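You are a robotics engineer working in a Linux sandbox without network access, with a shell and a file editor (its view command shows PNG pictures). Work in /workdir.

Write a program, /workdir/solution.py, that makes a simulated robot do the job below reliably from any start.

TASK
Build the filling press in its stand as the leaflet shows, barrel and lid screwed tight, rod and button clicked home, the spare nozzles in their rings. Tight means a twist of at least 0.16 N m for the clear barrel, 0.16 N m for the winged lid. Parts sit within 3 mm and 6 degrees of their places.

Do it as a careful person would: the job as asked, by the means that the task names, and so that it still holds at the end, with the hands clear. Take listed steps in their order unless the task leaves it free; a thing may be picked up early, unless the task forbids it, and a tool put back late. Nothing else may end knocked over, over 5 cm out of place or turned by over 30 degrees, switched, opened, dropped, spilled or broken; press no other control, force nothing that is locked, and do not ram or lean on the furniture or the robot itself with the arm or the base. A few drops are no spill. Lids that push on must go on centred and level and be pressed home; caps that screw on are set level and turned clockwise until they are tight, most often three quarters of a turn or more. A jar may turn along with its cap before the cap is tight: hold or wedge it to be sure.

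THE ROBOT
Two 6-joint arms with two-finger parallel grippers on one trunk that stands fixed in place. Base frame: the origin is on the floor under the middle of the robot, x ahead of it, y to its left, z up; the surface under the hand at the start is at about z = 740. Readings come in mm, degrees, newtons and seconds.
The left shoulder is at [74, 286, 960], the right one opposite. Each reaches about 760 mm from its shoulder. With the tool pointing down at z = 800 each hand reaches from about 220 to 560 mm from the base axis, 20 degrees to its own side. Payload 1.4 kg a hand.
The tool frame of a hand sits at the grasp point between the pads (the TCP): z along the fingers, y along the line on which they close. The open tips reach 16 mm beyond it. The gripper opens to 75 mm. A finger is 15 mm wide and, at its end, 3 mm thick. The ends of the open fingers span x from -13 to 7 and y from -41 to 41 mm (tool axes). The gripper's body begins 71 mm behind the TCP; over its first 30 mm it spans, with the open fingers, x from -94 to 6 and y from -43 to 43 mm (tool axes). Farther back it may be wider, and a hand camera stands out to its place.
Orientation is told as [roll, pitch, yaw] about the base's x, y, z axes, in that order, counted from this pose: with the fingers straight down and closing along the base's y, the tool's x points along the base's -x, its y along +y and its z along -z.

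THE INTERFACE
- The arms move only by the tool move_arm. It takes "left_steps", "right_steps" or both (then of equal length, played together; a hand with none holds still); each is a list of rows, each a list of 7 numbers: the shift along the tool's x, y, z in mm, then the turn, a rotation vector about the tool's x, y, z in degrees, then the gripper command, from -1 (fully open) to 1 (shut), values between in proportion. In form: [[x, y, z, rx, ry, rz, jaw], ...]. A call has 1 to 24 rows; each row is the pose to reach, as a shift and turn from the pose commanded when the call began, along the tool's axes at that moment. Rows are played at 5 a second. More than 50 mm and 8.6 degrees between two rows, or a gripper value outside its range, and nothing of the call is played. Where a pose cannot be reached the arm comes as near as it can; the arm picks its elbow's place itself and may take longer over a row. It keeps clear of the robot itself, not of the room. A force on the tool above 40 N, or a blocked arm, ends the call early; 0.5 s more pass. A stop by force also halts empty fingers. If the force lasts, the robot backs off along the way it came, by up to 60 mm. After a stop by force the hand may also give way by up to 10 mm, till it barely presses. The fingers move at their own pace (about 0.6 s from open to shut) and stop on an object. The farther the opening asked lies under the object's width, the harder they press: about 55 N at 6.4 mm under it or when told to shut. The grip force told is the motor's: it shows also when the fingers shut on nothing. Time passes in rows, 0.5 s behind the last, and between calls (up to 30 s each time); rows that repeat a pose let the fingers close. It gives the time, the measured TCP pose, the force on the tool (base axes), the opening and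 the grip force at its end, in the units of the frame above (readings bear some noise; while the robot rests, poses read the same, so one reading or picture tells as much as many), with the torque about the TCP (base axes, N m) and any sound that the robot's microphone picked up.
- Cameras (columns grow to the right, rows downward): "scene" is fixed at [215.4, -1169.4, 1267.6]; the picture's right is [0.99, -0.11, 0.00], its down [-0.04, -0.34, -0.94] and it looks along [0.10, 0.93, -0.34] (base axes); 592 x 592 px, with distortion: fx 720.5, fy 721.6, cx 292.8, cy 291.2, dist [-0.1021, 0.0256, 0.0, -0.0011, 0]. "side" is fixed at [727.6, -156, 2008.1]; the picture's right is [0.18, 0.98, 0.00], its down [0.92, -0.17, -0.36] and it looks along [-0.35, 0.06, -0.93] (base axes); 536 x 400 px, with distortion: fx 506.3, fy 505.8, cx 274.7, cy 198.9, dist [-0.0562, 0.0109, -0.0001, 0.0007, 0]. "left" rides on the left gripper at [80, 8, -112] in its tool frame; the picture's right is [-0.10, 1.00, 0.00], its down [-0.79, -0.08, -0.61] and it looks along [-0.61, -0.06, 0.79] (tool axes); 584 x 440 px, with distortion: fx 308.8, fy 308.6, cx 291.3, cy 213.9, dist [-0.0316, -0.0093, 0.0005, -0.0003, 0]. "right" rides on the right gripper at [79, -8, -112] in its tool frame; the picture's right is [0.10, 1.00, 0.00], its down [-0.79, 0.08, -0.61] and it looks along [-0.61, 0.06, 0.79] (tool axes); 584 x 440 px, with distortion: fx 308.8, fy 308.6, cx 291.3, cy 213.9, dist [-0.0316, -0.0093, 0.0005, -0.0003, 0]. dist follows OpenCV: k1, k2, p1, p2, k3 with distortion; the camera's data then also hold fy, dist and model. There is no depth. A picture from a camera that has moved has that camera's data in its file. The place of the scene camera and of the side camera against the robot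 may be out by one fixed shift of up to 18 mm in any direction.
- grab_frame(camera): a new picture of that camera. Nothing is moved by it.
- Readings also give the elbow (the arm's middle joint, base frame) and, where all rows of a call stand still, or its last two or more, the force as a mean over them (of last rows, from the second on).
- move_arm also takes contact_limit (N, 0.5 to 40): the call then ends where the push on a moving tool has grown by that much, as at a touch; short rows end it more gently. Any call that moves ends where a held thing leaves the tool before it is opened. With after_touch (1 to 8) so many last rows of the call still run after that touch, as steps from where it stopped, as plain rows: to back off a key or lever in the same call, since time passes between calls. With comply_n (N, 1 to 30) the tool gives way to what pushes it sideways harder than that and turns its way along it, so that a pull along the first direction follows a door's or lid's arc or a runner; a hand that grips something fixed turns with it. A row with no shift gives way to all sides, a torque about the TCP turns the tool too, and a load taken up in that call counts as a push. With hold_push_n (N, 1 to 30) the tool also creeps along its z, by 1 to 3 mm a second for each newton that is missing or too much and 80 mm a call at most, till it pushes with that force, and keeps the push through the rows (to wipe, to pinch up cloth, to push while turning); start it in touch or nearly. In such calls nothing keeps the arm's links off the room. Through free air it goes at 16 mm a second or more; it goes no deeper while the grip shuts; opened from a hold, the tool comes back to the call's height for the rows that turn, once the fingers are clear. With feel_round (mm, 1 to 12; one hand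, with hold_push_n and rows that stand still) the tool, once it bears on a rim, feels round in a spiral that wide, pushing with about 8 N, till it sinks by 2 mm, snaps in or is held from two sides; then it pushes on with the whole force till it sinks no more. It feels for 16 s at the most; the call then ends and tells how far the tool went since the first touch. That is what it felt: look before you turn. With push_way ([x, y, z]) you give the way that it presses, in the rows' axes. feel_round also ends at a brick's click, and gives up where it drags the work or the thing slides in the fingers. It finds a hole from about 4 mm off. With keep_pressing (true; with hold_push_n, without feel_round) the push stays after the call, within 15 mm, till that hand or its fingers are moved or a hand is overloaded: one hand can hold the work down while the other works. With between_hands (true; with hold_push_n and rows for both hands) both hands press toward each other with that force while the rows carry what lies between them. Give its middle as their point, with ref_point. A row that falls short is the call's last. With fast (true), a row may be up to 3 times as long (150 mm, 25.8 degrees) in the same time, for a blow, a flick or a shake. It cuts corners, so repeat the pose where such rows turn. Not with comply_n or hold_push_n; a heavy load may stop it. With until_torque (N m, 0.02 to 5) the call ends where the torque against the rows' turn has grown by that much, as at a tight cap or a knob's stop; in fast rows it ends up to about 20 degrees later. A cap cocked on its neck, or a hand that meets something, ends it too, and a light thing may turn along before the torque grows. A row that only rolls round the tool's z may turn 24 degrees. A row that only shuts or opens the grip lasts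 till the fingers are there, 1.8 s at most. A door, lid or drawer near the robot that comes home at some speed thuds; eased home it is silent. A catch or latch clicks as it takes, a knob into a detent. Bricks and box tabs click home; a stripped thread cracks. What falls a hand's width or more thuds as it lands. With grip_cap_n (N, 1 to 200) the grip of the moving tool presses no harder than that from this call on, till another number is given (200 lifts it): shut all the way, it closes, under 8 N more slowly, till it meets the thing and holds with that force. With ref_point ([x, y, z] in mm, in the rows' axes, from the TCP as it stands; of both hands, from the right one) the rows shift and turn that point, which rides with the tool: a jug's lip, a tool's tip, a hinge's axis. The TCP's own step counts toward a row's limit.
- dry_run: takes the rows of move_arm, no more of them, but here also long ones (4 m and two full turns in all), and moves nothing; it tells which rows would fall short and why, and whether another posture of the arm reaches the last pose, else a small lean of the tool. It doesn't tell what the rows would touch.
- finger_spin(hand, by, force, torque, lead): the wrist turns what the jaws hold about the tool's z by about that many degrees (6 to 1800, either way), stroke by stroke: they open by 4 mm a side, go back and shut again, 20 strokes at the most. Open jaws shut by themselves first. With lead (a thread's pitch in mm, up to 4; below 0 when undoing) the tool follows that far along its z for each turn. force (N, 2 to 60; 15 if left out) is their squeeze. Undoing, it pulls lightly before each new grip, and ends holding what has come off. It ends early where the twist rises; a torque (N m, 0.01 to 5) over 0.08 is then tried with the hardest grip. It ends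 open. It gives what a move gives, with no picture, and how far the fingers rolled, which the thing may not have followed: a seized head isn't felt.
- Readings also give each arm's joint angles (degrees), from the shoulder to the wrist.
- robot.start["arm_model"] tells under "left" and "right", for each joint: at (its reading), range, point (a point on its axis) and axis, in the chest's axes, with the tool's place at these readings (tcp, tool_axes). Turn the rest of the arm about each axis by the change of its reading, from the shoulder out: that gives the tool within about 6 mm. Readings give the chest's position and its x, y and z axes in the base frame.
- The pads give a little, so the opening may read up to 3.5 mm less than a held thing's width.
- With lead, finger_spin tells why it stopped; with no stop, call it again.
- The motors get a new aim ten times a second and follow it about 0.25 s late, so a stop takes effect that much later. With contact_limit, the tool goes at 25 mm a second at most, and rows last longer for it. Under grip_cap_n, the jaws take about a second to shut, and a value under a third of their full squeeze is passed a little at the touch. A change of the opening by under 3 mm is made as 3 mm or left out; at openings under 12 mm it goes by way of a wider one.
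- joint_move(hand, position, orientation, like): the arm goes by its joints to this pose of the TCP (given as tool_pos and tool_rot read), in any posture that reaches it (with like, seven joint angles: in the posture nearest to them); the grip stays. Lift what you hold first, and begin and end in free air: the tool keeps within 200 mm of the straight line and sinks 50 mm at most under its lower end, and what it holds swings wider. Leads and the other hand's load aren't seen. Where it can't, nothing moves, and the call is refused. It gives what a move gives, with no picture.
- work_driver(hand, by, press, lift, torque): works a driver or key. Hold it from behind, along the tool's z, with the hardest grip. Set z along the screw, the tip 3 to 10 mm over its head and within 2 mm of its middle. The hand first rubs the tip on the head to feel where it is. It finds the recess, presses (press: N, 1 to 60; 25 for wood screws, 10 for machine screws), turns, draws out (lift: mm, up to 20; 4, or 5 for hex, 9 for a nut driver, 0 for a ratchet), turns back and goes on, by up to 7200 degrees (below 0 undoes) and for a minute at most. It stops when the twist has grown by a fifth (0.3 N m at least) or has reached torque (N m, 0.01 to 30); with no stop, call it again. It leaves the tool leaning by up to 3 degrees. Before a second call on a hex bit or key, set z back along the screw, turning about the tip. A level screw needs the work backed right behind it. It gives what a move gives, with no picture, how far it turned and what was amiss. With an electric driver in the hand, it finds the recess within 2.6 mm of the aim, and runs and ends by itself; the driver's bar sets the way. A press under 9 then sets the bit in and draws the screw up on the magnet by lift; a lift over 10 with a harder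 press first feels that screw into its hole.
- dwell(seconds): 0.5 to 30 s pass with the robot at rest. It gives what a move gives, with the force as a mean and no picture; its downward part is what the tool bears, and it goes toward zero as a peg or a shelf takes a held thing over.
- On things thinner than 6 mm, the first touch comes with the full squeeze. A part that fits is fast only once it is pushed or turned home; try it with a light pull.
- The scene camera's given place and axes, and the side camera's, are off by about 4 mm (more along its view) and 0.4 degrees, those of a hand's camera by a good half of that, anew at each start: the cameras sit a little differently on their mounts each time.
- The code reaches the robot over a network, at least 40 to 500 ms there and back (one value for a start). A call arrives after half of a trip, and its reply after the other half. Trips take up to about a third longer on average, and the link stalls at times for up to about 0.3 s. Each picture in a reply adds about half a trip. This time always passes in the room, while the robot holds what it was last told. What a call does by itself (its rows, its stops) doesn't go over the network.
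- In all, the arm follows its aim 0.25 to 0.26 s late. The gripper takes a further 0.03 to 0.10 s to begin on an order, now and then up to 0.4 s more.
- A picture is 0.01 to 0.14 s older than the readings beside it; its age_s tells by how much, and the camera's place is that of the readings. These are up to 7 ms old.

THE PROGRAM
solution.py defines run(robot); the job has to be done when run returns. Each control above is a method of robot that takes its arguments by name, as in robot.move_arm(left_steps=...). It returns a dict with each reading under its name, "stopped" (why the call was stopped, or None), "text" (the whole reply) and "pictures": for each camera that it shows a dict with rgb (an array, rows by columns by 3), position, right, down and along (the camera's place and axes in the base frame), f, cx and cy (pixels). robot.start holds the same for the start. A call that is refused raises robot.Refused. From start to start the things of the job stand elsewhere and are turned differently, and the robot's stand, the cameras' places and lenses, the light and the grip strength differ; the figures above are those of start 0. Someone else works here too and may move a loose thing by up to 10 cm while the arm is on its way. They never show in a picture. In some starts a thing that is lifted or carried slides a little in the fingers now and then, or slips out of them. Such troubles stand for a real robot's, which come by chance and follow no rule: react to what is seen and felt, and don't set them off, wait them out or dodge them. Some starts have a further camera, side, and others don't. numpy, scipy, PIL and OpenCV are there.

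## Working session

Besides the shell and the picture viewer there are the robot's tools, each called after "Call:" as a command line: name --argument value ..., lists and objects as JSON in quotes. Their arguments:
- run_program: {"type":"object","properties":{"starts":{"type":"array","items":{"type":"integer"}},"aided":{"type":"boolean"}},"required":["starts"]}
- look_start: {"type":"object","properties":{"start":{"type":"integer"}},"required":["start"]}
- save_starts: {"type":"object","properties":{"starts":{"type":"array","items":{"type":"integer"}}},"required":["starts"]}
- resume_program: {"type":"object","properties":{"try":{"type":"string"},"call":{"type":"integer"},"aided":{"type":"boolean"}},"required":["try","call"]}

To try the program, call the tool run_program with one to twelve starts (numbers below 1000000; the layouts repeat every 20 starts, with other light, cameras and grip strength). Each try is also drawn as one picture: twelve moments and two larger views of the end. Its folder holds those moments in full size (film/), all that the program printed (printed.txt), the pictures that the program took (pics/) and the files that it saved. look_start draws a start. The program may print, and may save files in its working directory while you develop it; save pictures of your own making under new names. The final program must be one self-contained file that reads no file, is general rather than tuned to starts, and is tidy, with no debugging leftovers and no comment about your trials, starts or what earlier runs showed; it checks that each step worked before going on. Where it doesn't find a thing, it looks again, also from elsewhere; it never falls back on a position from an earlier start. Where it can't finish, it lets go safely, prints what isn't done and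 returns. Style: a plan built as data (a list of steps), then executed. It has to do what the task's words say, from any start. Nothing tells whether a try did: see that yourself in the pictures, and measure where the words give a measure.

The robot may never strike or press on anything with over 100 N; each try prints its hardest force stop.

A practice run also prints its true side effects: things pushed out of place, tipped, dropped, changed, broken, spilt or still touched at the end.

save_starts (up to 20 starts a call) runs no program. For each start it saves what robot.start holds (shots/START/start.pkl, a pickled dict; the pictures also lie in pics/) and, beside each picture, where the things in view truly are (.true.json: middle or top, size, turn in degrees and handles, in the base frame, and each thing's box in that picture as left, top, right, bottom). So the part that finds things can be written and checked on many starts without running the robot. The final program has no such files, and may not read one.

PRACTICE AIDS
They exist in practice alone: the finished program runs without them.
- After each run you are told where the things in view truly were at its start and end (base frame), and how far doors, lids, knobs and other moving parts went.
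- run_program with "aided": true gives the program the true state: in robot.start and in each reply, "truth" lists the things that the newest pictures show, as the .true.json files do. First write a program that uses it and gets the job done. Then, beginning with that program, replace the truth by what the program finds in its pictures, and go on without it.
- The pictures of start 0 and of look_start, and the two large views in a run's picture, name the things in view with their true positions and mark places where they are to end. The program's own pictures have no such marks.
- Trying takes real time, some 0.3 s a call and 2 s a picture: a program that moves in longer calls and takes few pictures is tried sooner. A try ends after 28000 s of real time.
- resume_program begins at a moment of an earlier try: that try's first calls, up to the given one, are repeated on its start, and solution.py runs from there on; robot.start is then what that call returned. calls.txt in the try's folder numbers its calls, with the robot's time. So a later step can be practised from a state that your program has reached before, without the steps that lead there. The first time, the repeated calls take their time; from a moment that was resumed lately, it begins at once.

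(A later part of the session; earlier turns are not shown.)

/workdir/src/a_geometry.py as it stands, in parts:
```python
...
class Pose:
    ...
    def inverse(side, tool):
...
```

```bash
cd /workdir && ls -la . src && cat src/a_geometry.py && echo ------- && sed -n '1,/^def run/p' solution.py
```

```text
.:
total 116
drwxr-xr-x  8 agent agent 4096 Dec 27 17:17 .
drwxr-xr-x 22 root  root  4096 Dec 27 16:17 ..
-rw-r--r--  1 agent agent 1198 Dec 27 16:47 dev.py
-rw-r--r--  1 agent agent 2026 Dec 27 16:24 kin.py
-rw-r--r--  1 agent agent 1177 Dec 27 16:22 lib0.py
-rw-r--r--  1 agent agent  536 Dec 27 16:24 lib1.py
-rw-r--r--  1 agent agent 1532 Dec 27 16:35 lib2.py
-rw-r--r--  1 agent agent 4104 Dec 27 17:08 meas.py
-rw-r--r--  1 agent agent  734 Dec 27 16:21 montage.py
drwxr-xr-x  2 agent agent 4096 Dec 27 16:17 pics
drwxr-xr-x 25 agent agent 4096 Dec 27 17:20 runs
-rw-r--r--  1 agent agent 3583 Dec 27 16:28 sfm.py
drwxr-xr-x 22 agent agent 4096 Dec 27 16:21 shots
-rw-r--r--  1 agent agent 7577 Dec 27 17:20 solution.py
drwxr-xr-x  2 agent agent 4096 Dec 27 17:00 src
drwxr-xr-x  3 agent agent 4096 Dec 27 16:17 start0
-rw-r--r--  1 agent agent  992 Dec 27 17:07 surv.py
-rw-r--r--  1 agent agent 1304 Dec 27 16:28 t1.py
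-rw-r--r--  1 agent agent 2690 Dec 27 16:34 t2.py
-rw-r--r--  1 agent agent 4094 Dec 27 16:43 t3.py
-rw-r--r--  1 agent agent  413 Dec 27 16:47 t4.py
-rw-r--r--  1 agent agent 1659 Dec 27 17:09 t5.py
-rw-r--r--  1 agent agent 1504 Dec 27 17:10 t6.py
-rw-r--r--  1 agent agent 1100 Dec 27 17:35 t7.py
drwxr-xr-x  2 agent agent 4096 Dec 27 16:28 v
-rw-r--r--  1 agent agent 1158 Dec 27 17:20 x_fric.py
-rw-r--r--  1 agent agent 1153 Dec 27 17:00 x_survey.py

src:
total 44
drwxr-xr-x 2 agent agent  4096 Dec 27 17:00 .
drwxr-xr-x 8 agent agent  4096 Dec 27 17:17 ..
-rw-r--r-- 1 agent agent  3912 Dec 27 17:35 a_geometry.py
-rw-r--r-- 1 agent agent  6477 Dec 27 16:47 b_shapes.py
-rw-r--r-- 1 agent agent  7914 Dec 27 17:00 c_views.py
-rw-r--r-- 1 agent agent  2461 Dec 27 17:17 d_parts.py
-rw-r--r-- 1 agent agent 11444 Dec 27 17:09 e_calibration.py
"""Builds the filling press in its stand with a two-armed robot.

The hands first photograph the table. From those pictures the program works out how far the
arms truly are from their readings and where the parts lie. It then carries out PLAN: each part
is measured from close by, picked up, measured again in the fingers, set in its place and checked.
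Lengths are in mm, angles in degrees, forces in N and torques in N m.
"""
import itertools
from dataclasses import dataclass, field

import cv2
import numpy as np
from scipy.linalg import block_diag
from scipy.sparse import coo_matrix
from scipy.sparse.csgraph import connected_components
from scipy.spatial import ConvexHull
from scipy.spatial.transform import Rotation

TABLE = 740.0
X, Y, Z = np.eye(3)


# ---------------------------------------------------------------- geometry

def unit(v):
    v = np.asarray(v, float)
    return v / np.maximum(np.linalg.norm(v, axis=-1, keepdims=True), 1e-12)


def length(v):
    return float(np.linalg.norm(v))


def wrap(angle, period=360.0):
    return (angle + period / 2) % period - period / 2


def bearing(v):
    return float(np.degrees(np.arctan2(v[1], v[0])))


def angle_between(a, b):
    return float(np.degrees(np.arccos(np.clip(unit(a) @ unit(b), -1, 1))))


def rotation(vector):
    return cv2.Rodrigues(np.radians(np.asarray(vector, float)))[0]


def rotation_vector(matrix):
    return Rotation.from_matrix(matrix).as_rotvec(degrees=True)


def turn_x(angle):
    return rotation(X * angle)


def turn_y(angle):
    return rotation(Y * angle)


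def turn_z(angle):
    return rotation(Z * angle)


def turn_onto(a, b):
    """The smallest rotation that takes direction a to direction b."""
    return rotation(unit(np.cross(a, b)) * angle_between(a, b))


def cross_matrix(v):
    return np.cross(v[..., None, :], -np.eye(3))


class Pose:
    """A place and a set of axes; calling it takes points from its frame to its parent's."""

    def __init__(self, pos=(0, 0, 0), rot=np.eye(3)):
        self.pos, self.rot = np.array(pos, float), np.array(rot, float)

    def __call__(self, points):
        return np.asarray(points, float) @ self.rot.T + self.pos

    def __mul__(self, other):
        return Pose(self(other.pos), self.rot @ other.rot)

    @property
    def inverse(side, tool):
    """The joint angles for a tool pose, or for a stack of them; beyond reach the elbow comes out straight."""
    s = SIDES[side]
    wx, wy, wz = np.moveaxis(tool.pos - tool.rot @ TCP_FROM_WRIST - arm_base(side), -1, 0)
    swing = np.arctan2(wy, wx)
    (xx, xy, xz), (yx, yy, yz), (_, _, zz) = np.moveaxis(tool.rot, (-2, -1), (0, 1))
    cos, sin = np.cos(swing), np.sin(swing)
    pitch = np.arctan2(cos * xz + sin * yz, zz) % (2 * np.pi)
    out = np.hypot(wx, wy) - SHOULDER_OUT - WRIST * np.sin(pitch)
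    up = wz - WRIST * np.cos(pitch)
    fore = np.hypot(FOREARM, FOREARM_OFFSET)
    bend = np.arccos(np.clip((out ** 2 + up ** 2 - UPPER_ARM ** 2 - fore ** 2) / (2 * UPPER_ARM * fore), -1, 1))
    shoulder = np.arctan2(out, up) - np.arctan2(fore * np.sin(bend), UPPER_ARM + fore * np.cos(bend))
    elbow = bend + np.arctan2(FOREARM_OFFSET, FOREARM)
    sideways = np.arcsin(np.clip(sin * xz - cos * yz, -1, 1))
    roll = np.arctan2(cos * yx - sin * xx, cos * yy - sin * xy)
    return np.degrees(np.stack([-s * swing, shoulder, elbow, pitch - shoulder - elbow, np.pi / 2 - s * sideways, -s * roll], -1))


def weight_torques(side, q):
    """What the arm's own weight loads each joint with."""
    tool, points, axes = arm_chain(side, q)
    centres = np.r_[(points[1:4] + points[2:5]) / 2, [points[4] + tool.axis * 50]]
    carried = np.arange(6)[:, None] <= [1, 2, 3, 5]
    arms = ((centres - points[:, None]) * (LINK_MASSES * carried)[..., None]).sum(1)
    return (np.cross(arms, -9.81e-3 * Z) * axes).sum(1)


def joint_margins(q):
    return np.minimum(q - JOINT_MIN, JOINT_MAX - q)


-------
"""Builds the filling press in its stand with a two-armed robot.

The hands first photograph the table. From those pictures the program works out how far the
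arms truly are from their readings and where the parts lie. It then carries out PLAN: each part
is measured from close by, picked up, measured again in the fingers, set in its place and checked.
Lengths are in mm, angles in degrees, forces in N and torques in N m.
"""
import itertools
from dataclasses import dataclass, field

import cv2
import numpy as np
from scipy.linalg import block_diag
from scipy.sparse import coo_matrix
from scipy.sparse.csgraph import connected_components
from scipy.spatial import ConvexHull
from scipy.spatial.transform import Rotation

TABLE = 740.0
X, Y, Z = np.eye(3)


# ---------------------------------------------------------------- geometry

def unit(v):
    v = np.asarray(v, float)
    return v / np.maximum(np.linalg.norm(v, axis=-1, keepdims=True), 1e-12)


def length(v):
    return float(np.linalg.norm(v))


def wrap(angle, period=360.0):
    return (angle + period / 2) % period - period / 2


def bearing(v):
    return float(np.degrees(np.arctan2(v[1], v[0])))


def angle_between(a, b):
    return float(np.degrees(np.arccos(np.clip(unit(a) @ unit(b), -1, 1))))


def rotation(vector):
    return cv2.Rodrigues(np.radians(np.asarray(vector, float)))[0]


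def rotation_vector(matrix):
    return Rotation.from_matrix(matrix).as_rotvec(degrees=True)


def turn_x(angle):
    return rotation(X * angle)


def turn_y(angle):
    return rotation(Y * angle)


def turn_z(angle):
    return rotation(Z * angle)


def turn_onto(a, b):
    """The smallest rotation that takes direction a to direction b."""
    return rotation(unit(np.cross(a, b)) * angle_between(a, b))


def cross_matrix(v):
    return np.cross(v[..., None, :], -np.eye(3))


class Pose:
    """A place and a set of axes; calling it takes points from its frame to its parent's."""

    def __init__(self, pos=(0, 0, 0), rot=np.eye(3)):
        self.pos, self.rot = np.array(pos, float), np.array(rot, float)

    def __call__(self, points):
        return np.asarray(points, float) @ self.rot.T + self.pos

    def __mul__(self, other):
        return Pose(self(other.pos), self.rot @ other.rot)

    @property
    def inverse(self):
        return Pose(-self.pos @ self.rot, self.rot.T)

    @property
    def axis(self):
        return self.rot[:, 2]

    @property
    def yaw(self):
        return bearing(self.rot[:, 0])

    def shifted(self, shift):
        return Pose(self.pos + shift, self.rot)

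    def moved(self, step):
        """Shifted by step[:3] and turned about its own origin by step[3:], in the parent's axes."""
        return Pose(self.pos + step[:3], rotation(step[3:]) @ self.rot)

    def step_to(self, other):
        return np.r_[other.pos - self.pos, rotation_vector(other.rot @ self.rot.T)]

    def turned_about(self, point, rot):
        return Pose(point + rot @ (self.pos - point), rot @ self.rot)


# ---------------------------------------------------------------- the arm

SIDES = {"left": 1, "right": -1}
TOOL_DOWN = np.diag([-1.0, 1.0, -1.0])
JOINT_MIN = np.array([-148, -88, 22, -88, 2, -118.0])
JOINT_MAX = np.array([173, 118, 175, 88, 178, 118.0])
JOINT_STIFFNESS = np.array([80, 80, 80, 10.5, 10.5, 10.5]) * np.pi / 180  # N m per degree
SHOULDER_OUT, UPPER_ARM, FOREARM, FOREARM_OFFSET, WRIST = 20.0, 264.0, 245.0, 60.0, 74.0
TCP_FROM_WRIST = np.array([44.2, 0, 166.3])
LINK_MASSES = np.array([1.2, 1.0, 0.45, 0.9])


def arm_base(side):
    return np.array([60.0, 300.0 * SIDES[side], 960.0])


def read_pose(reply, side):
    turn = Rotation.from_euler("xyz", reply[f"{side}_tool_rot"], degrees=True).as_matrix()
    return Pose(reply[f"{side}_tool_pos"], turn @ TOOL_DOWN)


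def tool_axes(heading, tilt):
    """Fingers closing level, tilted from straight down toward the heading, the camera behind them."""
    return turn_z(heading) @ turn_y(-tilt) @ TOOL_DOWN


def arm_chain(side, q):
    """The tool's pose, and a point and the direction of each joint's axis."""
    s = SIDES[side]
    rot = turn_z(-s * q[0])
    points, axes = [arm_base(side), arm_base(side) + rot[:, 0] * SHOULDER_OUT], [-s * Z]
    for angle, link in zip(q[1:4], ([0, 0, UPPER_ARM], [-FOREARM_OFFSET, 0, FOREARM], [0, 0, WRIST])):
        rot = rot @ turn_y(angle)
        axes.append(rot[:, 1])
        points.append(points[-1] + rot @ link)
    axes.append(-s * rot[:, 0])
    rot = rot @ turn_x(-s * (q[4] - 90)) @ turn_z(-s * q[5])
    axes.append(-s * rot[:, 2])
    points.append(points[-1])
    return Pose(points[-1] + rot @ TCP_FROM_WRIST, rot), np.array(points), np.array(axes)


def forward(side, q):
    return arm_chain(side, q)[0]


def jacobian(side, q):
    """Joint torques are its transpose times the force and torque at the TCP."""
    tool, points, axes = arm_chain(side, q)
    return np.r_[np.cross(axes, tool.pos - points).T / 1000, axes.T]


def inverse(side, tool):
    """The joint angles for a tool pose; beyond reach the elbow comes out straight."""
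    s = SIDES[side]
    wrist = tool.pos - tool.rot @ TCP_FROM_WRIST - arm_base(side)
    swing = bearing(wrist)
    m = turn_z(-swing) @ tool.rot
    pitch = np.arctan2(m[0, 2], m[2, 2]) % (2 * np.pi)
    out = np.hypot(wrist[0], wrist[1]) - SHOULDER_OUT - WRIST * np.sin(pitch)
    up = wrist[2] - WRIST * np.cos(pitch)
    fore = np.hypot(FOREARM, FOREARM_OFFSET)
    bend = np.arccos(np.clip((out ** 2 + up ** 2 - UPPER_ARM ** 2 - fore ** 2) / (2 * UPPER_ARM * fore), -1, 1))
    shoulder = np.arctan2(out, up) - np.arctan2(fore * np.sin(bend), UPPER_ARM + fore * np.cos(bend))
    elbow = bend + np.arctan2(FOREARM_OFFSET, FOREARM)
    sideways, roll = np.arcsin(np.clip(-m[1, 2], -1, 1)), np.arctan2(m[1, 0], m[1, 1])
    return np.r_[-s * swing, np.degrees([shoulder, elbow, pitch - shoulder - elbow, np.pi / 2 - s * sideways, -s * roll])]


def weight_torques(side, q):
    """What the arm's own weight loads each joint with."""
    tool, points, axes = arm_chain(side, q)
    centres = np.r_[(points[1:4] + points[2:5]) / 2, [points[4] + tool.axis * 50]]
    carried = np.arange(6)[:, None] <= [1, 2, 3, 5]
    arms = ((centres - points[:, None]) * (LINK_MASSES * carried)[..., None]).sum(1)
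    return (np.cross(arms, -9.81e-3 * Z) * axes).sum(1)


def joint_margin(q):
    return float(min((q - JOINT_MIN).min(), (JOINT_MAX - q).min()))


def run(robot):
```

```bash
cd /workdir && mkdir -p bak && cp solution.py bak/fric_solution.py && cp src/a_geometry.py bak/a_broken.py && python3 - <<'E'
old=open('solution.py').read()
new=open('src/a_geometry.py').read()
head=old[:old.index('\ndef inverse(side, tool)')+1]
tail=new[new.index('def inverse(side, tool)'):]
open('src/a_geometry.py','w').write(head+tail)
E
git init -q . 2>/dev/null; printf 'runs\nshots\nv\npics\nstart0\n' > .gitignore; git add -A >/dev/null 2>&1; git commit -qm init 2>&1 | tail -1
cat t7.py; python3 t7.py; cat src/b_shapes.py src/c_views.py src/d_parts.py
```

```text
bash: line 72: git: command not found
from surv import *
cal,V,T,n=loadsurvey('runs/012_start0')
q=np.array([10,20,80,50,70,30.]); print(inverse('left',forward('left',q)),inverse('right',forward('right',q)))
SURVEY=[(310,240,990,0,0,0),(400,240,980,-10,12,0),(470,210,960,-10,30,20),(400,290,950,-45,30,0),(280,320,980,-85,0,0),(280,120,980,-100,10,0),(320,50,970,0,8,0),(420,40,960,-10,20,-30),(470,20,960,-5,40,25),(370,60,1000,25,28,0),(280,140,970,60,5,0),(360,200,1080,-15,45,-35)]
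G=np.array([[x,y,755] for x in range(200,801,40) for y in range(440,-361,-40)],float); cnt=np.zeros(len(G),int)
for s,k in SIDES.items():
    for x,y,z,h,t,r in SURVEY:
        tool=Pose([x,35+y*k,z],tool_axes(h*k,t)@turn_z(r*k)); q=inverse(s,tool)
        if joint_margins(q).min()<10: print(s,x,y,q)
        v=V[0 if k>0 else 12]; v.camera=tool*cal.mounts[s]; ok=v.shows(v.project(G),15)&(v.project(G)[:,1]<320)&(np.linalg.norm(G-v.camera.pos,axis=1)<520)
        for sh,p in gripper_shapes(tool,75):
            for d in (12*X,-12*X,12*Y,-12*Y): ok&=~sh.hides(p.inverse(G+d),p.inverse(v.camera.pos))
        cnt+=ok
print(cnt.reshape(16,-1)[::-1])
[10. 20. 80. 50. 70. 30.] [10. 20. 80. 50. 70. 30.]
right 310 240 [17.9   8.07 93.66 78.26 90.   17.9 ]
[[ 0  0  1  1  1  1  0  1  1  1  2  1  1  1  0  1  1  1  1  0  0]
 [ 1  2  2  2  1  2  2  3  3  2  2  2  3  3  2  2  1  1  2  2  2]
 [ 1  2  2  2  2  2  4  4  4  4  5  4  4  5  4  3  2  2  2  2  2]
 [ 2  2  2  3  4  4  6  7  5  5  6  5  5  7  6  5  4  3  2  2  3]
 [ 2  2  2  2  5  5  7  8  9  8  8  8 10  8  7  5  5  4  2  2  2]
 [ 1  2  3  7 10 10 10 10 10 12 10 12 11 10  9 10 10  7  3  2  1]
 [ 1  3  7  9 11 10 11 13 11 14 15 14 11 12 11 10  9 10  7  4  1]
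 [ 2  4 10  8  9 10 12 14 12 15 17 15 13 13 12 11  9  8 10  5  2]
 [ 3  5  6  8  9  9 10 12 12 15 18 17 13 12 11  9  9  8  7  5  3]
 [ 3  6  5  8  9  8  9  9 12 14 15 14 12 10  9  8  9  8  6  5  3]
 [ 3  4  5  6  8  8  7  7 10 13 10 12 10  7  7  8  8  6  5  4  3]
 [ 3  4  5  4  5  5  6  7  9 12 10 11  9  7  6  6  5  4  5  4  3]
 [ 1  3  3  4  4  5  7  7  9  9  9  9  9  8  7  5  4  4  3  3  1]
 [ 1  2  2  3  3  4  5  7  6  7  7  7  5  7  5  4  3  3  2  2  1]
 [ 0  2  2  2  2  2  3  4  3  4  4  5  4  3  3  2  2  2  2  2  0]
 [ 1  2  2  2  2  2  3  3  3  3  2  3  3  3  4  2  2  2  2  2  1]]
# ---------------------------------------------------------------- shapes and their edges

EDGE_SPACING = 1.5


def line_points(a, b, spacing=EDGE_SPACING):
    """Points along a line, each with the line's direction."""
    count = max(1, int(length(b - a) / spacing))
    points = a + (b - a) * ((np.arange(count) + 0.5) / count)[:, None]
    return np.c_[points, np.tile(unit(b - a), (count, 1))]


def circle_points(radius, height, x=0.0):
    a = np.linspace(0, 2 * np.pi, max(12, int(2 * np.pi * radius / EDGE_SPACING)), endpoint=False) + 0.01
    return np.c_[x + radius * np.cos(a), radius * np.sin(a), np.full(len(a), height), -np.sin(a), np.cos(a), 0 * a]


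class Lathe:
    """A solid turned about an upright axis; its profile of (radius, height) runs anticlockwise."""
    CELL = 0.1

    def __init__(self, profile, x=0.0):
        self.profile, self.centre = np.array(profile, float), X * x
        self.low = self.profile[:, 1].min() - 1
        cells = (self.profile - [0, self.low]) / self.CELL
        self.section = np.zeros(np.ceil(cells.max(0))[::-1].astype(int) + 10, np.uint8)
        cv2.fillPoly(self.section, [np.round(cells * 16).astype(np.int32)], 1, shift=4)

    def contains(self, p):
        r = np.hypot(p[..., 0] - self.centre[0], p[..., 1]) / self.CELL + 0.5
        h = (p[..., 2] - self.low) / self.CELL + 0.5
        rows, columns = self.section.shape
        return self.section[np.clip(h, 0, rows - 1).astype(int), np.minimum(r, columns - 1).astype(int)] > 0

    def edges(self):
        return np.concatenate([circle_points(r, h, self.centre[0]) for r, h in self.profile if r > 0])

    def outline(self, eye):
        """The lines along which the rising walls turn away from the eye, each with its outward normal."""
        eye, lines = eye - self.centre, []
        for (r0, h0), (r1, h1) in zip(self.profile, np.roll(self.profile, -1, 0)):
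            if h1 - h0 < 1 or min(r0, r1) <= 0:
                continue
            slope = (r1 - r0) / (h1 - h0)
            cosine = (r0 + slope * (eye[2] - h0)) / max(length(eye[:2]), 1e-6)
            if abs(cosine) < 1:
                for sign in (-1, 1):
                    out = turn_z(bearing(eye) + sign * np.degrees(np.arccos(cosine)))[:, 0]
                    line = line_points(self.centre + out * r0 + Z * h0, self.centre + out * r1 + Z * h1)
                    lines.append(np.c_[line, np.tile(out, (len(line), 1))])
        return lines


class Hull:
    """A convex solid."""

    def __init__(self, corners):
        self.hull = ConvexHull(np.array(corners, float))
        self.planes = np.unique(self.hull.equations.round(5), axis=0)

    def contains(self, p):
        return self.distance(p) < 0

    def distance(self, p):
        return (p @ self.planes[:, :3].T + self.planes[:, 3]).max(-1)

    def edges(self):
        hull, lines = self.hull, []
        for i, neighbours in enumerate(hull.neighbors):
            for k, j in enumerate(neighbours):
                if j > i and hull.equations[i, :3] @ hull.equations[j, :3] < 0.99:
                    lines.append(line_points(*hull.points[np.delete(hull.simplices[i], k)]))
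        return np.concatenate(lines)

    def outline(self, eye):
        return []


def prism(outline, low, high):
    return Hull([(x, y, z) for x, y in outline for z in (low, high)])


def box(xs, ys, zs):
    return Hull(list(itertools.product(xs, ys, zs)))


def hexagon(across, x=0.0):
    """Two of its flats face along x."""
    return [turn_z(30 + 60 * k)[:2, 0] * across / np.sqrt(3) + [x, 0] for k in range(6)]


def cylinder(radius, low, high, x=0.0):
    return Lathe([(0, low), (radius, low), (radius, high), (0, high)], x)


class Shape:
    """Solids less holes, with painted marks; it tells which of its edges an eye can see."""
    SIGHT_STEPS = np.r_[0.4, np.arange(1, 16, 1.0), np.arange(16, 60, 2.0), np.arange(60, 130, 4.0)]

    def __init__(self, solids, holes=(), marks=(), clear=False):
        self.solids, self.holes, self.clear = solids, holes, clear
        edges = np.concatenate([s.edges() for s in (*solids, *holes)])
        across = unit(np.cross(edges[:, 3:], [0.37, 0.61, 0.7]))
        angles = np.radians(np.arange(7, 360, 15.0))[:, None, None]
        around = np.cos(angles) * across + np.sin(angles) * np.cross(edges[:, 3:], across)
        inside = self.contains(edges[:, :3] + 0.7 * around)
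        share = inside.mean(0)
        outward = -unit((around * inside[..., None]).sum(0))
        sharp = (share > 0.1) & (share < 0.9) & (abs(share - 0.5) > 0.08)
        painted = [np.c_[mark, np.tile(Z, (len(mark), 1))] for mark in marks]
        self.edges = np.concatenate([np.c_[edges, outward][sharp], *painted])
        self.low, self.high = self.edges[:, :3].min(0), self.edges[:, :3].max(0)
        self.centre, self.radius = (self.low + self.high) / 2, length(self.high - self.low) / 2

    def contains(self, p):
        inside = np.any([s.contains(p) for s in self.solids], 0)
        return inside & ~np.any([h.contains(p) for h in self.holes], 0) if self.holes else inside

    def hides(self, points, eye):
        """Which of the points, given in this shape's frame, it covers from the eye."""
        hidden = np.zeros(len(points), bool)
        if self.clear:
            return hidden
        way = unit(eye - points)
        with np.errstate(divide="ignore", invalid="ignore"):
            a, b = (self.low - 1 - points) / way, (self.high + 1 - points) / way
        enter, leave = np.maximum(np.minimum(a, b).max(1), 0), np.maximum(a, b).min(1)
        crossing = np.nonzero(leave > enter)[0]
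        if len(crossing):
            steps = self.SIGHT_STEPS[self.SIGHT_STEPS < (leave - enter)[crossing].max() + 4]
            samples = points[crossing, None] + way[crossing, None] * (enter[crossing, None] + steps)[..., None]
            hidden[crossing] = self.contains(samples).any(1)
        return hidden

    def visible_edges(self, pose, eye, blockers=()):
        """Rows of point and direction, in this shape's frame; blockers are pairs of shape and pose."""
        own_eye = pose.inverse(eye)
        edges = np.concatenate([self.edges] + [line for s in self.solids for line in s.outline(own_eye)])
        lifted = edges[:, :3] + 0.25 * edges[:, 6:]
        shown = ~self.hides(lifted, own_eye)
        for shape, place in blockers:
            shown[shown] = ~shape.hides((place.inverse * pose)(lifted[shown]), place.inverse(eye))
        return edges[shown, :6]


# ---------------------------------------------------------------- pictures and fitting shapes to them

class View:
    """A hand camera's picture with the readings beside it; blockers are the shapes known to stand in its way."""

    def __init__(self, picture, side, q, camera, blockers):
        self.side, self.q, self.camera, self.blockers = side, q, camera, blockers
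        self.rgb = np.ascontiguousarray(picture["rgb"])
        self.size = np.array(self.rgb.shape[1::-1])
        self.focal = np.array([picture["f"], picture.get("fy", picture["f"])], float)
        self.middle = np.array([picture["cx"], picture["cy"]], float)
        self.lens = np.array(picture.get("dist", np.zeros(5)), float)
        self.tone = cv2.GaussianBlur(self.rgb.astype(np.float32), (0, 0), 0.7)
        gx, gy = (cv2.Sobel(self.tone, cv2.CV_32F, *d, scale=1 / 8) for d in ((1, 0), (0, 1)))
        xx, yy, xy = (gx * gx).sum(2), (gy * gy).sum(2), (gx * gy).sum(2)
        light = cv2.GaussianBlur(self.tone.mean(2), (0, 0), 4) + 60
        self.grain = light * max(float(np.percentile(np.sqrt(xx + yy) / light, 35)), 0.003)
        self.lines = cv2.GaussianBlur(np.dstack([xx - yy, 2 * xy]) / (xx + yy + (4 * self.grain) ** 2)[..., None], (0, 0), 0.8)

    def project(self, points):
        """Pixels of points in the base frame; those behind the camera land far outside the picture."""
        p = self.camera.inverse(points)
        depth = np.maximum(p[..., 2], 1e-3)
        x, y = p[..., 0] / depth, p[..., 1] / depth
        k1, k2, p1, p2, k3 = self.lens
        r2 = np.minimum(x * x + y * y, 2.0)
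        gain = 1 + r2 * (k1 + r2 * (k2 + r2 * k3))
        xc, yc = np.clip(x, -2, 2), np.clip(y, -2, 2)
        bent = np.stack([x * gain + 2 * p1 * xc * yc + p2 * (r2 + 2 * xc * xc),
                         y * gain + 2 * p2 * xc * yc + p1 * (r2 + 2 * yc * yc)], -1)
        return np.clip(bent * self.focal + self.middle, -1e4, 1e4)

    def straightened(self, pixels):
        """Pixels as the slopes of their rays in the camera's frame."""
        matrix = np.array([[self.focal[0], 0, self.middle[0]], [0, self.focal[1], self.middle[1]], [0, 0, 1]])
        return cv2.undistortPoints(np.array(pixels, float).reshape(-1, 1, 2), matrix, self.lens).reshape(-1, 2)

    def rays(self, pixels):
        slopes = self.straightened(pixels)
        return unit(np.c_[slopes, np.ones(len(slopes))]) @ self.camera.rot.T

    def shows(self, pixels, border=2):
        return ((pixels >= border) & (pixels <= self.size - 1 - border)).all(-1)

    def sample(self, image, pixels):
        """Values of the image at an array of pixels (rows by columns by 2)."""
        return cv2.remap(image, pixels.astype(np.float32), None, cv2.INTER_LINEAR, borderMode=cv2.BORDER_REPLICATE)

    def trace(self, edges, pose):
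        """Where edges lie in the picture, and their normals there."""
        pixels = self.project(pose(edges[:, :3]))
        along = unit(self.project(pose(edges[:, :3] + 0.2 * edges[:, 3:])) - pixels)
        return pixels, along[:, ::-1] * [1, -1]

    def contrast(self, pixels, normals, offsets):
        """How sharply the colour changes along each normal at each offset, in units of the grain."""
        points = pixels[:, None] + normals[:, None] * offsets[None, :, None]
        across, along = 0.75 * normals[:, None], normals[:, None, ::-1] * [1, -1]
        change = sum(self.sample(self.tone, points + across + k * along) -
                     self.sample(self.tone, points - across + k * along) for k in (-1.2, 0, 1.2))
        return np.linalg.norm(change, axis=2) / (4.5 * self.sample(self.grain, pixels[:, None]))

    def nearest_edges(self, pixels, normals, reach):
        """The offset of the likeliest edge along each normal, and a weight that is 0 where there is none."""
        offsets = np.arange(-np.ceil(reach) - 1, np.ceil(reach) + 1.01, 0.5)
        strength = self.contrast(pixels, normals, offsets)
        left, mid, right = strength[:, :-2], strength[:, 1:-1], strength[:, 2:]
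        merit = np.where((mid >= left) & (mid > right) & (mid > 1.8), mid / (mid + 6), 0)
        best = (merit * np.exp(-(offsets[1:-1] / reach) ** 2)).argmax(1)
        rows = np.arange(len(best))
        a, b, c = left[rows, best], mid[rows, best], right[rows, best]
        offset = offsets[1:-1][best] + 0.25 * np.clip((c - a) / np.maximum(2 * b - a - c, 1e-6), -1, 1)
        return offset, np.minimum(merit[rows, best] * 2, 1)


@dataclass
class Fit:
    pose: Pose
    match: float = 0.0       # share of the visible edges that were found in the pictures
    count: int = 0           # number of visible edge points
    information: np.ndarray = None  # inverse covariance of the pose, from the pictures alone


def shown_edges(shape, pose, view, blockers=()):
    edges = shape.visible_edges(pose, view.camera.pos, [*view.blockers, *blockers])
    return edges[view.shows(view.project(pose(edges[:, :3])), 3)]


def shift_scores(shape, pose, view, shifts, blockers=(), most=150):
    """For each shift of the shape, how well its edges line up with those of the picture (up to 1)."""
    edges = shown_edges(shape, pose, view, blockers)
    if len(edges) < 8:
        return None
    edges = edges[np.linspace(0, len(edges) - 1, min(most, len(edges))).astype(int)]
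    nx, ny = view.trace(edges, pose)[1].T
    lines = view.sample(view.lines, view.project(pose(edges[:, :3]) + shifts[:, None]))
    return (lines[..., 0] * (nx * nx - ny * ny) + lines[..., 1] * 2 * nx * ny).mean(1)


def grid(radius, step, first=X, second=Y):
    steps = np.arange(-np.floor(radius / step), np.floor(radius / step) + 1) * step
    return np.array([a * first + b * second for a in steps for b in steps if np.hypot(a, b) <= radius + step / 2])


def best_placing(shape, poses, views, shifts, blockers=()):
    """The best of the poses, shifted by the best of the shifts, and its score."""
    best = poses[0], -1.0
    for pose in poses:
        scores = [shift_scores(shape, pose, view, shifts, blockers) for view in views]
        scores = [s for s in scores if s is not None]
        if scores and (mean := np.mean(scores, 0)).max() > best[1]:
            best = pose.shifted(shifts[mean.argmax()]), float(mean.max())
    return best


def fit_shape(shape, pose, views, leeway, axes=np.eye(3), blockers=(), reach=4.0, prior=None):
    """Moves the shape onto the edges in the views.

    leeway tells how far it may lie from the prior pose along and about the given axes.
    """
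    prior = prior or pose
    frame = block_diag(axes, axes)
    stiffness = frame @ np.diag(1 / np.square(leeway)) @ frame.T
    fit, shown = Fit(pose), []
    for k, radius in enumerate(np.r_[np.geomspace(reach, 1.5, 5), 1.5, 1.5]):
        if k in (0, 3):
            shown = [(view, shown_edges(shape, pose, view, blockers)) for view in views]
            shown = [(view, edges) for view, edges in shown if len(edges) >= 8]
        if not shown:
            return Fit(pose)
        normal, slope, found = stiffness.copy(), stiffness @ pose.step_to(prior), []
        for view, edges in shown:
            pixels, normals = view.trace(edges, pose)
            offset, weight = view.nearest_edges(pixels, normals, radius)
            found.append((weight > 0) & (abs(offset) < 1.0))
            points = pose(edges[:, :3])
            pull = np.stack([((view.project(points + 0.1 * axis) - pixels) * normals).sum(1) * 10 for axis in (X, Y, Z)], 1)
            rows = np.c_[pull, np.radians(np.cross(points - pose.pos, pull))]
            weight = weight / (1 + (offset / (0.4 * radius)) ** 2) / max(1.0, len(edges) / 200)
            normal += rows.T @ (rows * weight[:, None])
            slope += rows.T @ (offset * weight)
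        pose = pose.moved(np.linalg.solve(normal, slope))
        found = np.concatenate(found)
        fit = Fit(pose, float(found.mean()), len(found), normal - stiffness)
    return fit


# ---------------------------------------------------------------- the gripper

def finger_shape(sign):
    """One finger, a little oversize, with its pad at y = 0."""
    sections = [(15.5, -5.5, 0, 3.5), (-8, -22, 0, 7.5), (-55, -55, 2.5, 25), (-72, -60, 2.5, 25)]
    corners = [[(x, sign * y, z) for x in (far, 8) for y in (inner, outer)] for z, far, inner, outer in sections]
    return Shape([Hull(a + b) for a, b in zip(corners, corners[1:])])


FINGERS = {sign: finger_shape(sign) for sign in (-1, 1)}
PALM = Shape([box((-94, 9), (-48, 48), (-100, -58))])


def gripper_shapes(tool, width):
    return [(PALM, tool)] + [(FINGERS[sign], tool * Pose(Y * sign * width / 2)) for sign in FINGERS]


# ---------------------------------------------------------------- the kit; each shape stands on z = 0

POCKET_X, POCKET_FLOOR, RING_XS = -51.0, 44.0, {"green nozzle": 8.0, "pink nozzle": 50.0}
STAND = Shape(
    [box((-89.7, 89.7), (-44.7, 44.7), (3, 17)), box((POCKET_X - 34, POCKET_X + 34), (-34, 34), (16, POCKET_FLOOR)),
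     prism(hexagon(58.5, POCKET_X), 43, 50), box((-15, 73), (-20, 20), (16, POCKET_FLOOR))],
    [prism(hexagon(51.2, POCKET_X), POCKET_FLOOR, 50.01), cylinder(13.8, 17, POCKET_FLOOR + 0.01, POCKET_X),
     *[cylinder(10.2, 17, POCKET_FLOOR + 0.01, x) for x in RING_XS.values()]],
    [circle_points(17.9, POCKET_FLOOR, x) for x in RING_XS.values()])
ROD_HOLE = np.array([66.0, 0, 4])
BLOCK = Shape([box((-88, 88), (-25, 25), (0, 4)), box((-88, 88), (-20, 20), (3, 32))],
              [cylinder(6.6, 4, 32.01, ROD_HOLE[0]), *[cylinder(10, 4, 32.01, x) for x in (-66, -22, 22)]])
NOZZLE = Shape([Lathe([(0, 0), (4, 0), (10.2, 24), (13.3, 24), (13.3, 38), (8.4, 38), (8.4, 24), (0, 24)])])
RING = Shape([prism(hexagon(50), 0, 15)], [cylinder(21, 3, 15.01), cylinder(10.3, -0.01, 3.01)])
BARREL = Shape([Lathe([(18.5, 0), (20.4, 0), (20.4, 100), (18.5, 100)])], clear=True)
PISTON = Shape([Lathe([(0, 0), (15.8, 0), (16.8, 1), (16.8, 10.3), (15.3, 11.5), (9, 11.5), (9, 22.7), (6.2, 22.7), (6.2, 11.5), (0, 11.5)])])
ROD = Shape([Lathe([(0, 0), (6, 0), (6, 98), (3.9, 98), (3.9, 108), (0, 108)])])
LID = Shape([Lathe([(21, 0), (24.6, 0), (24.6, 15), (11, 15), (11, 23), (6.7, 23), (6.7, 12), (21, 12)]),
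             *[prism([(s * x, y) for x, w in ((22, 8), (41, 8), (44.5, 6.5), (46, 3)) for y in (-w, w)], 9.5, 15) for s in (-1, 1)]])
BUTTON = Shape([Lathe([(0, 0), (8.5, 0), (8.5, 14), (17, 14), (17, 23), (9, 24.5), (0, 25)])])
```

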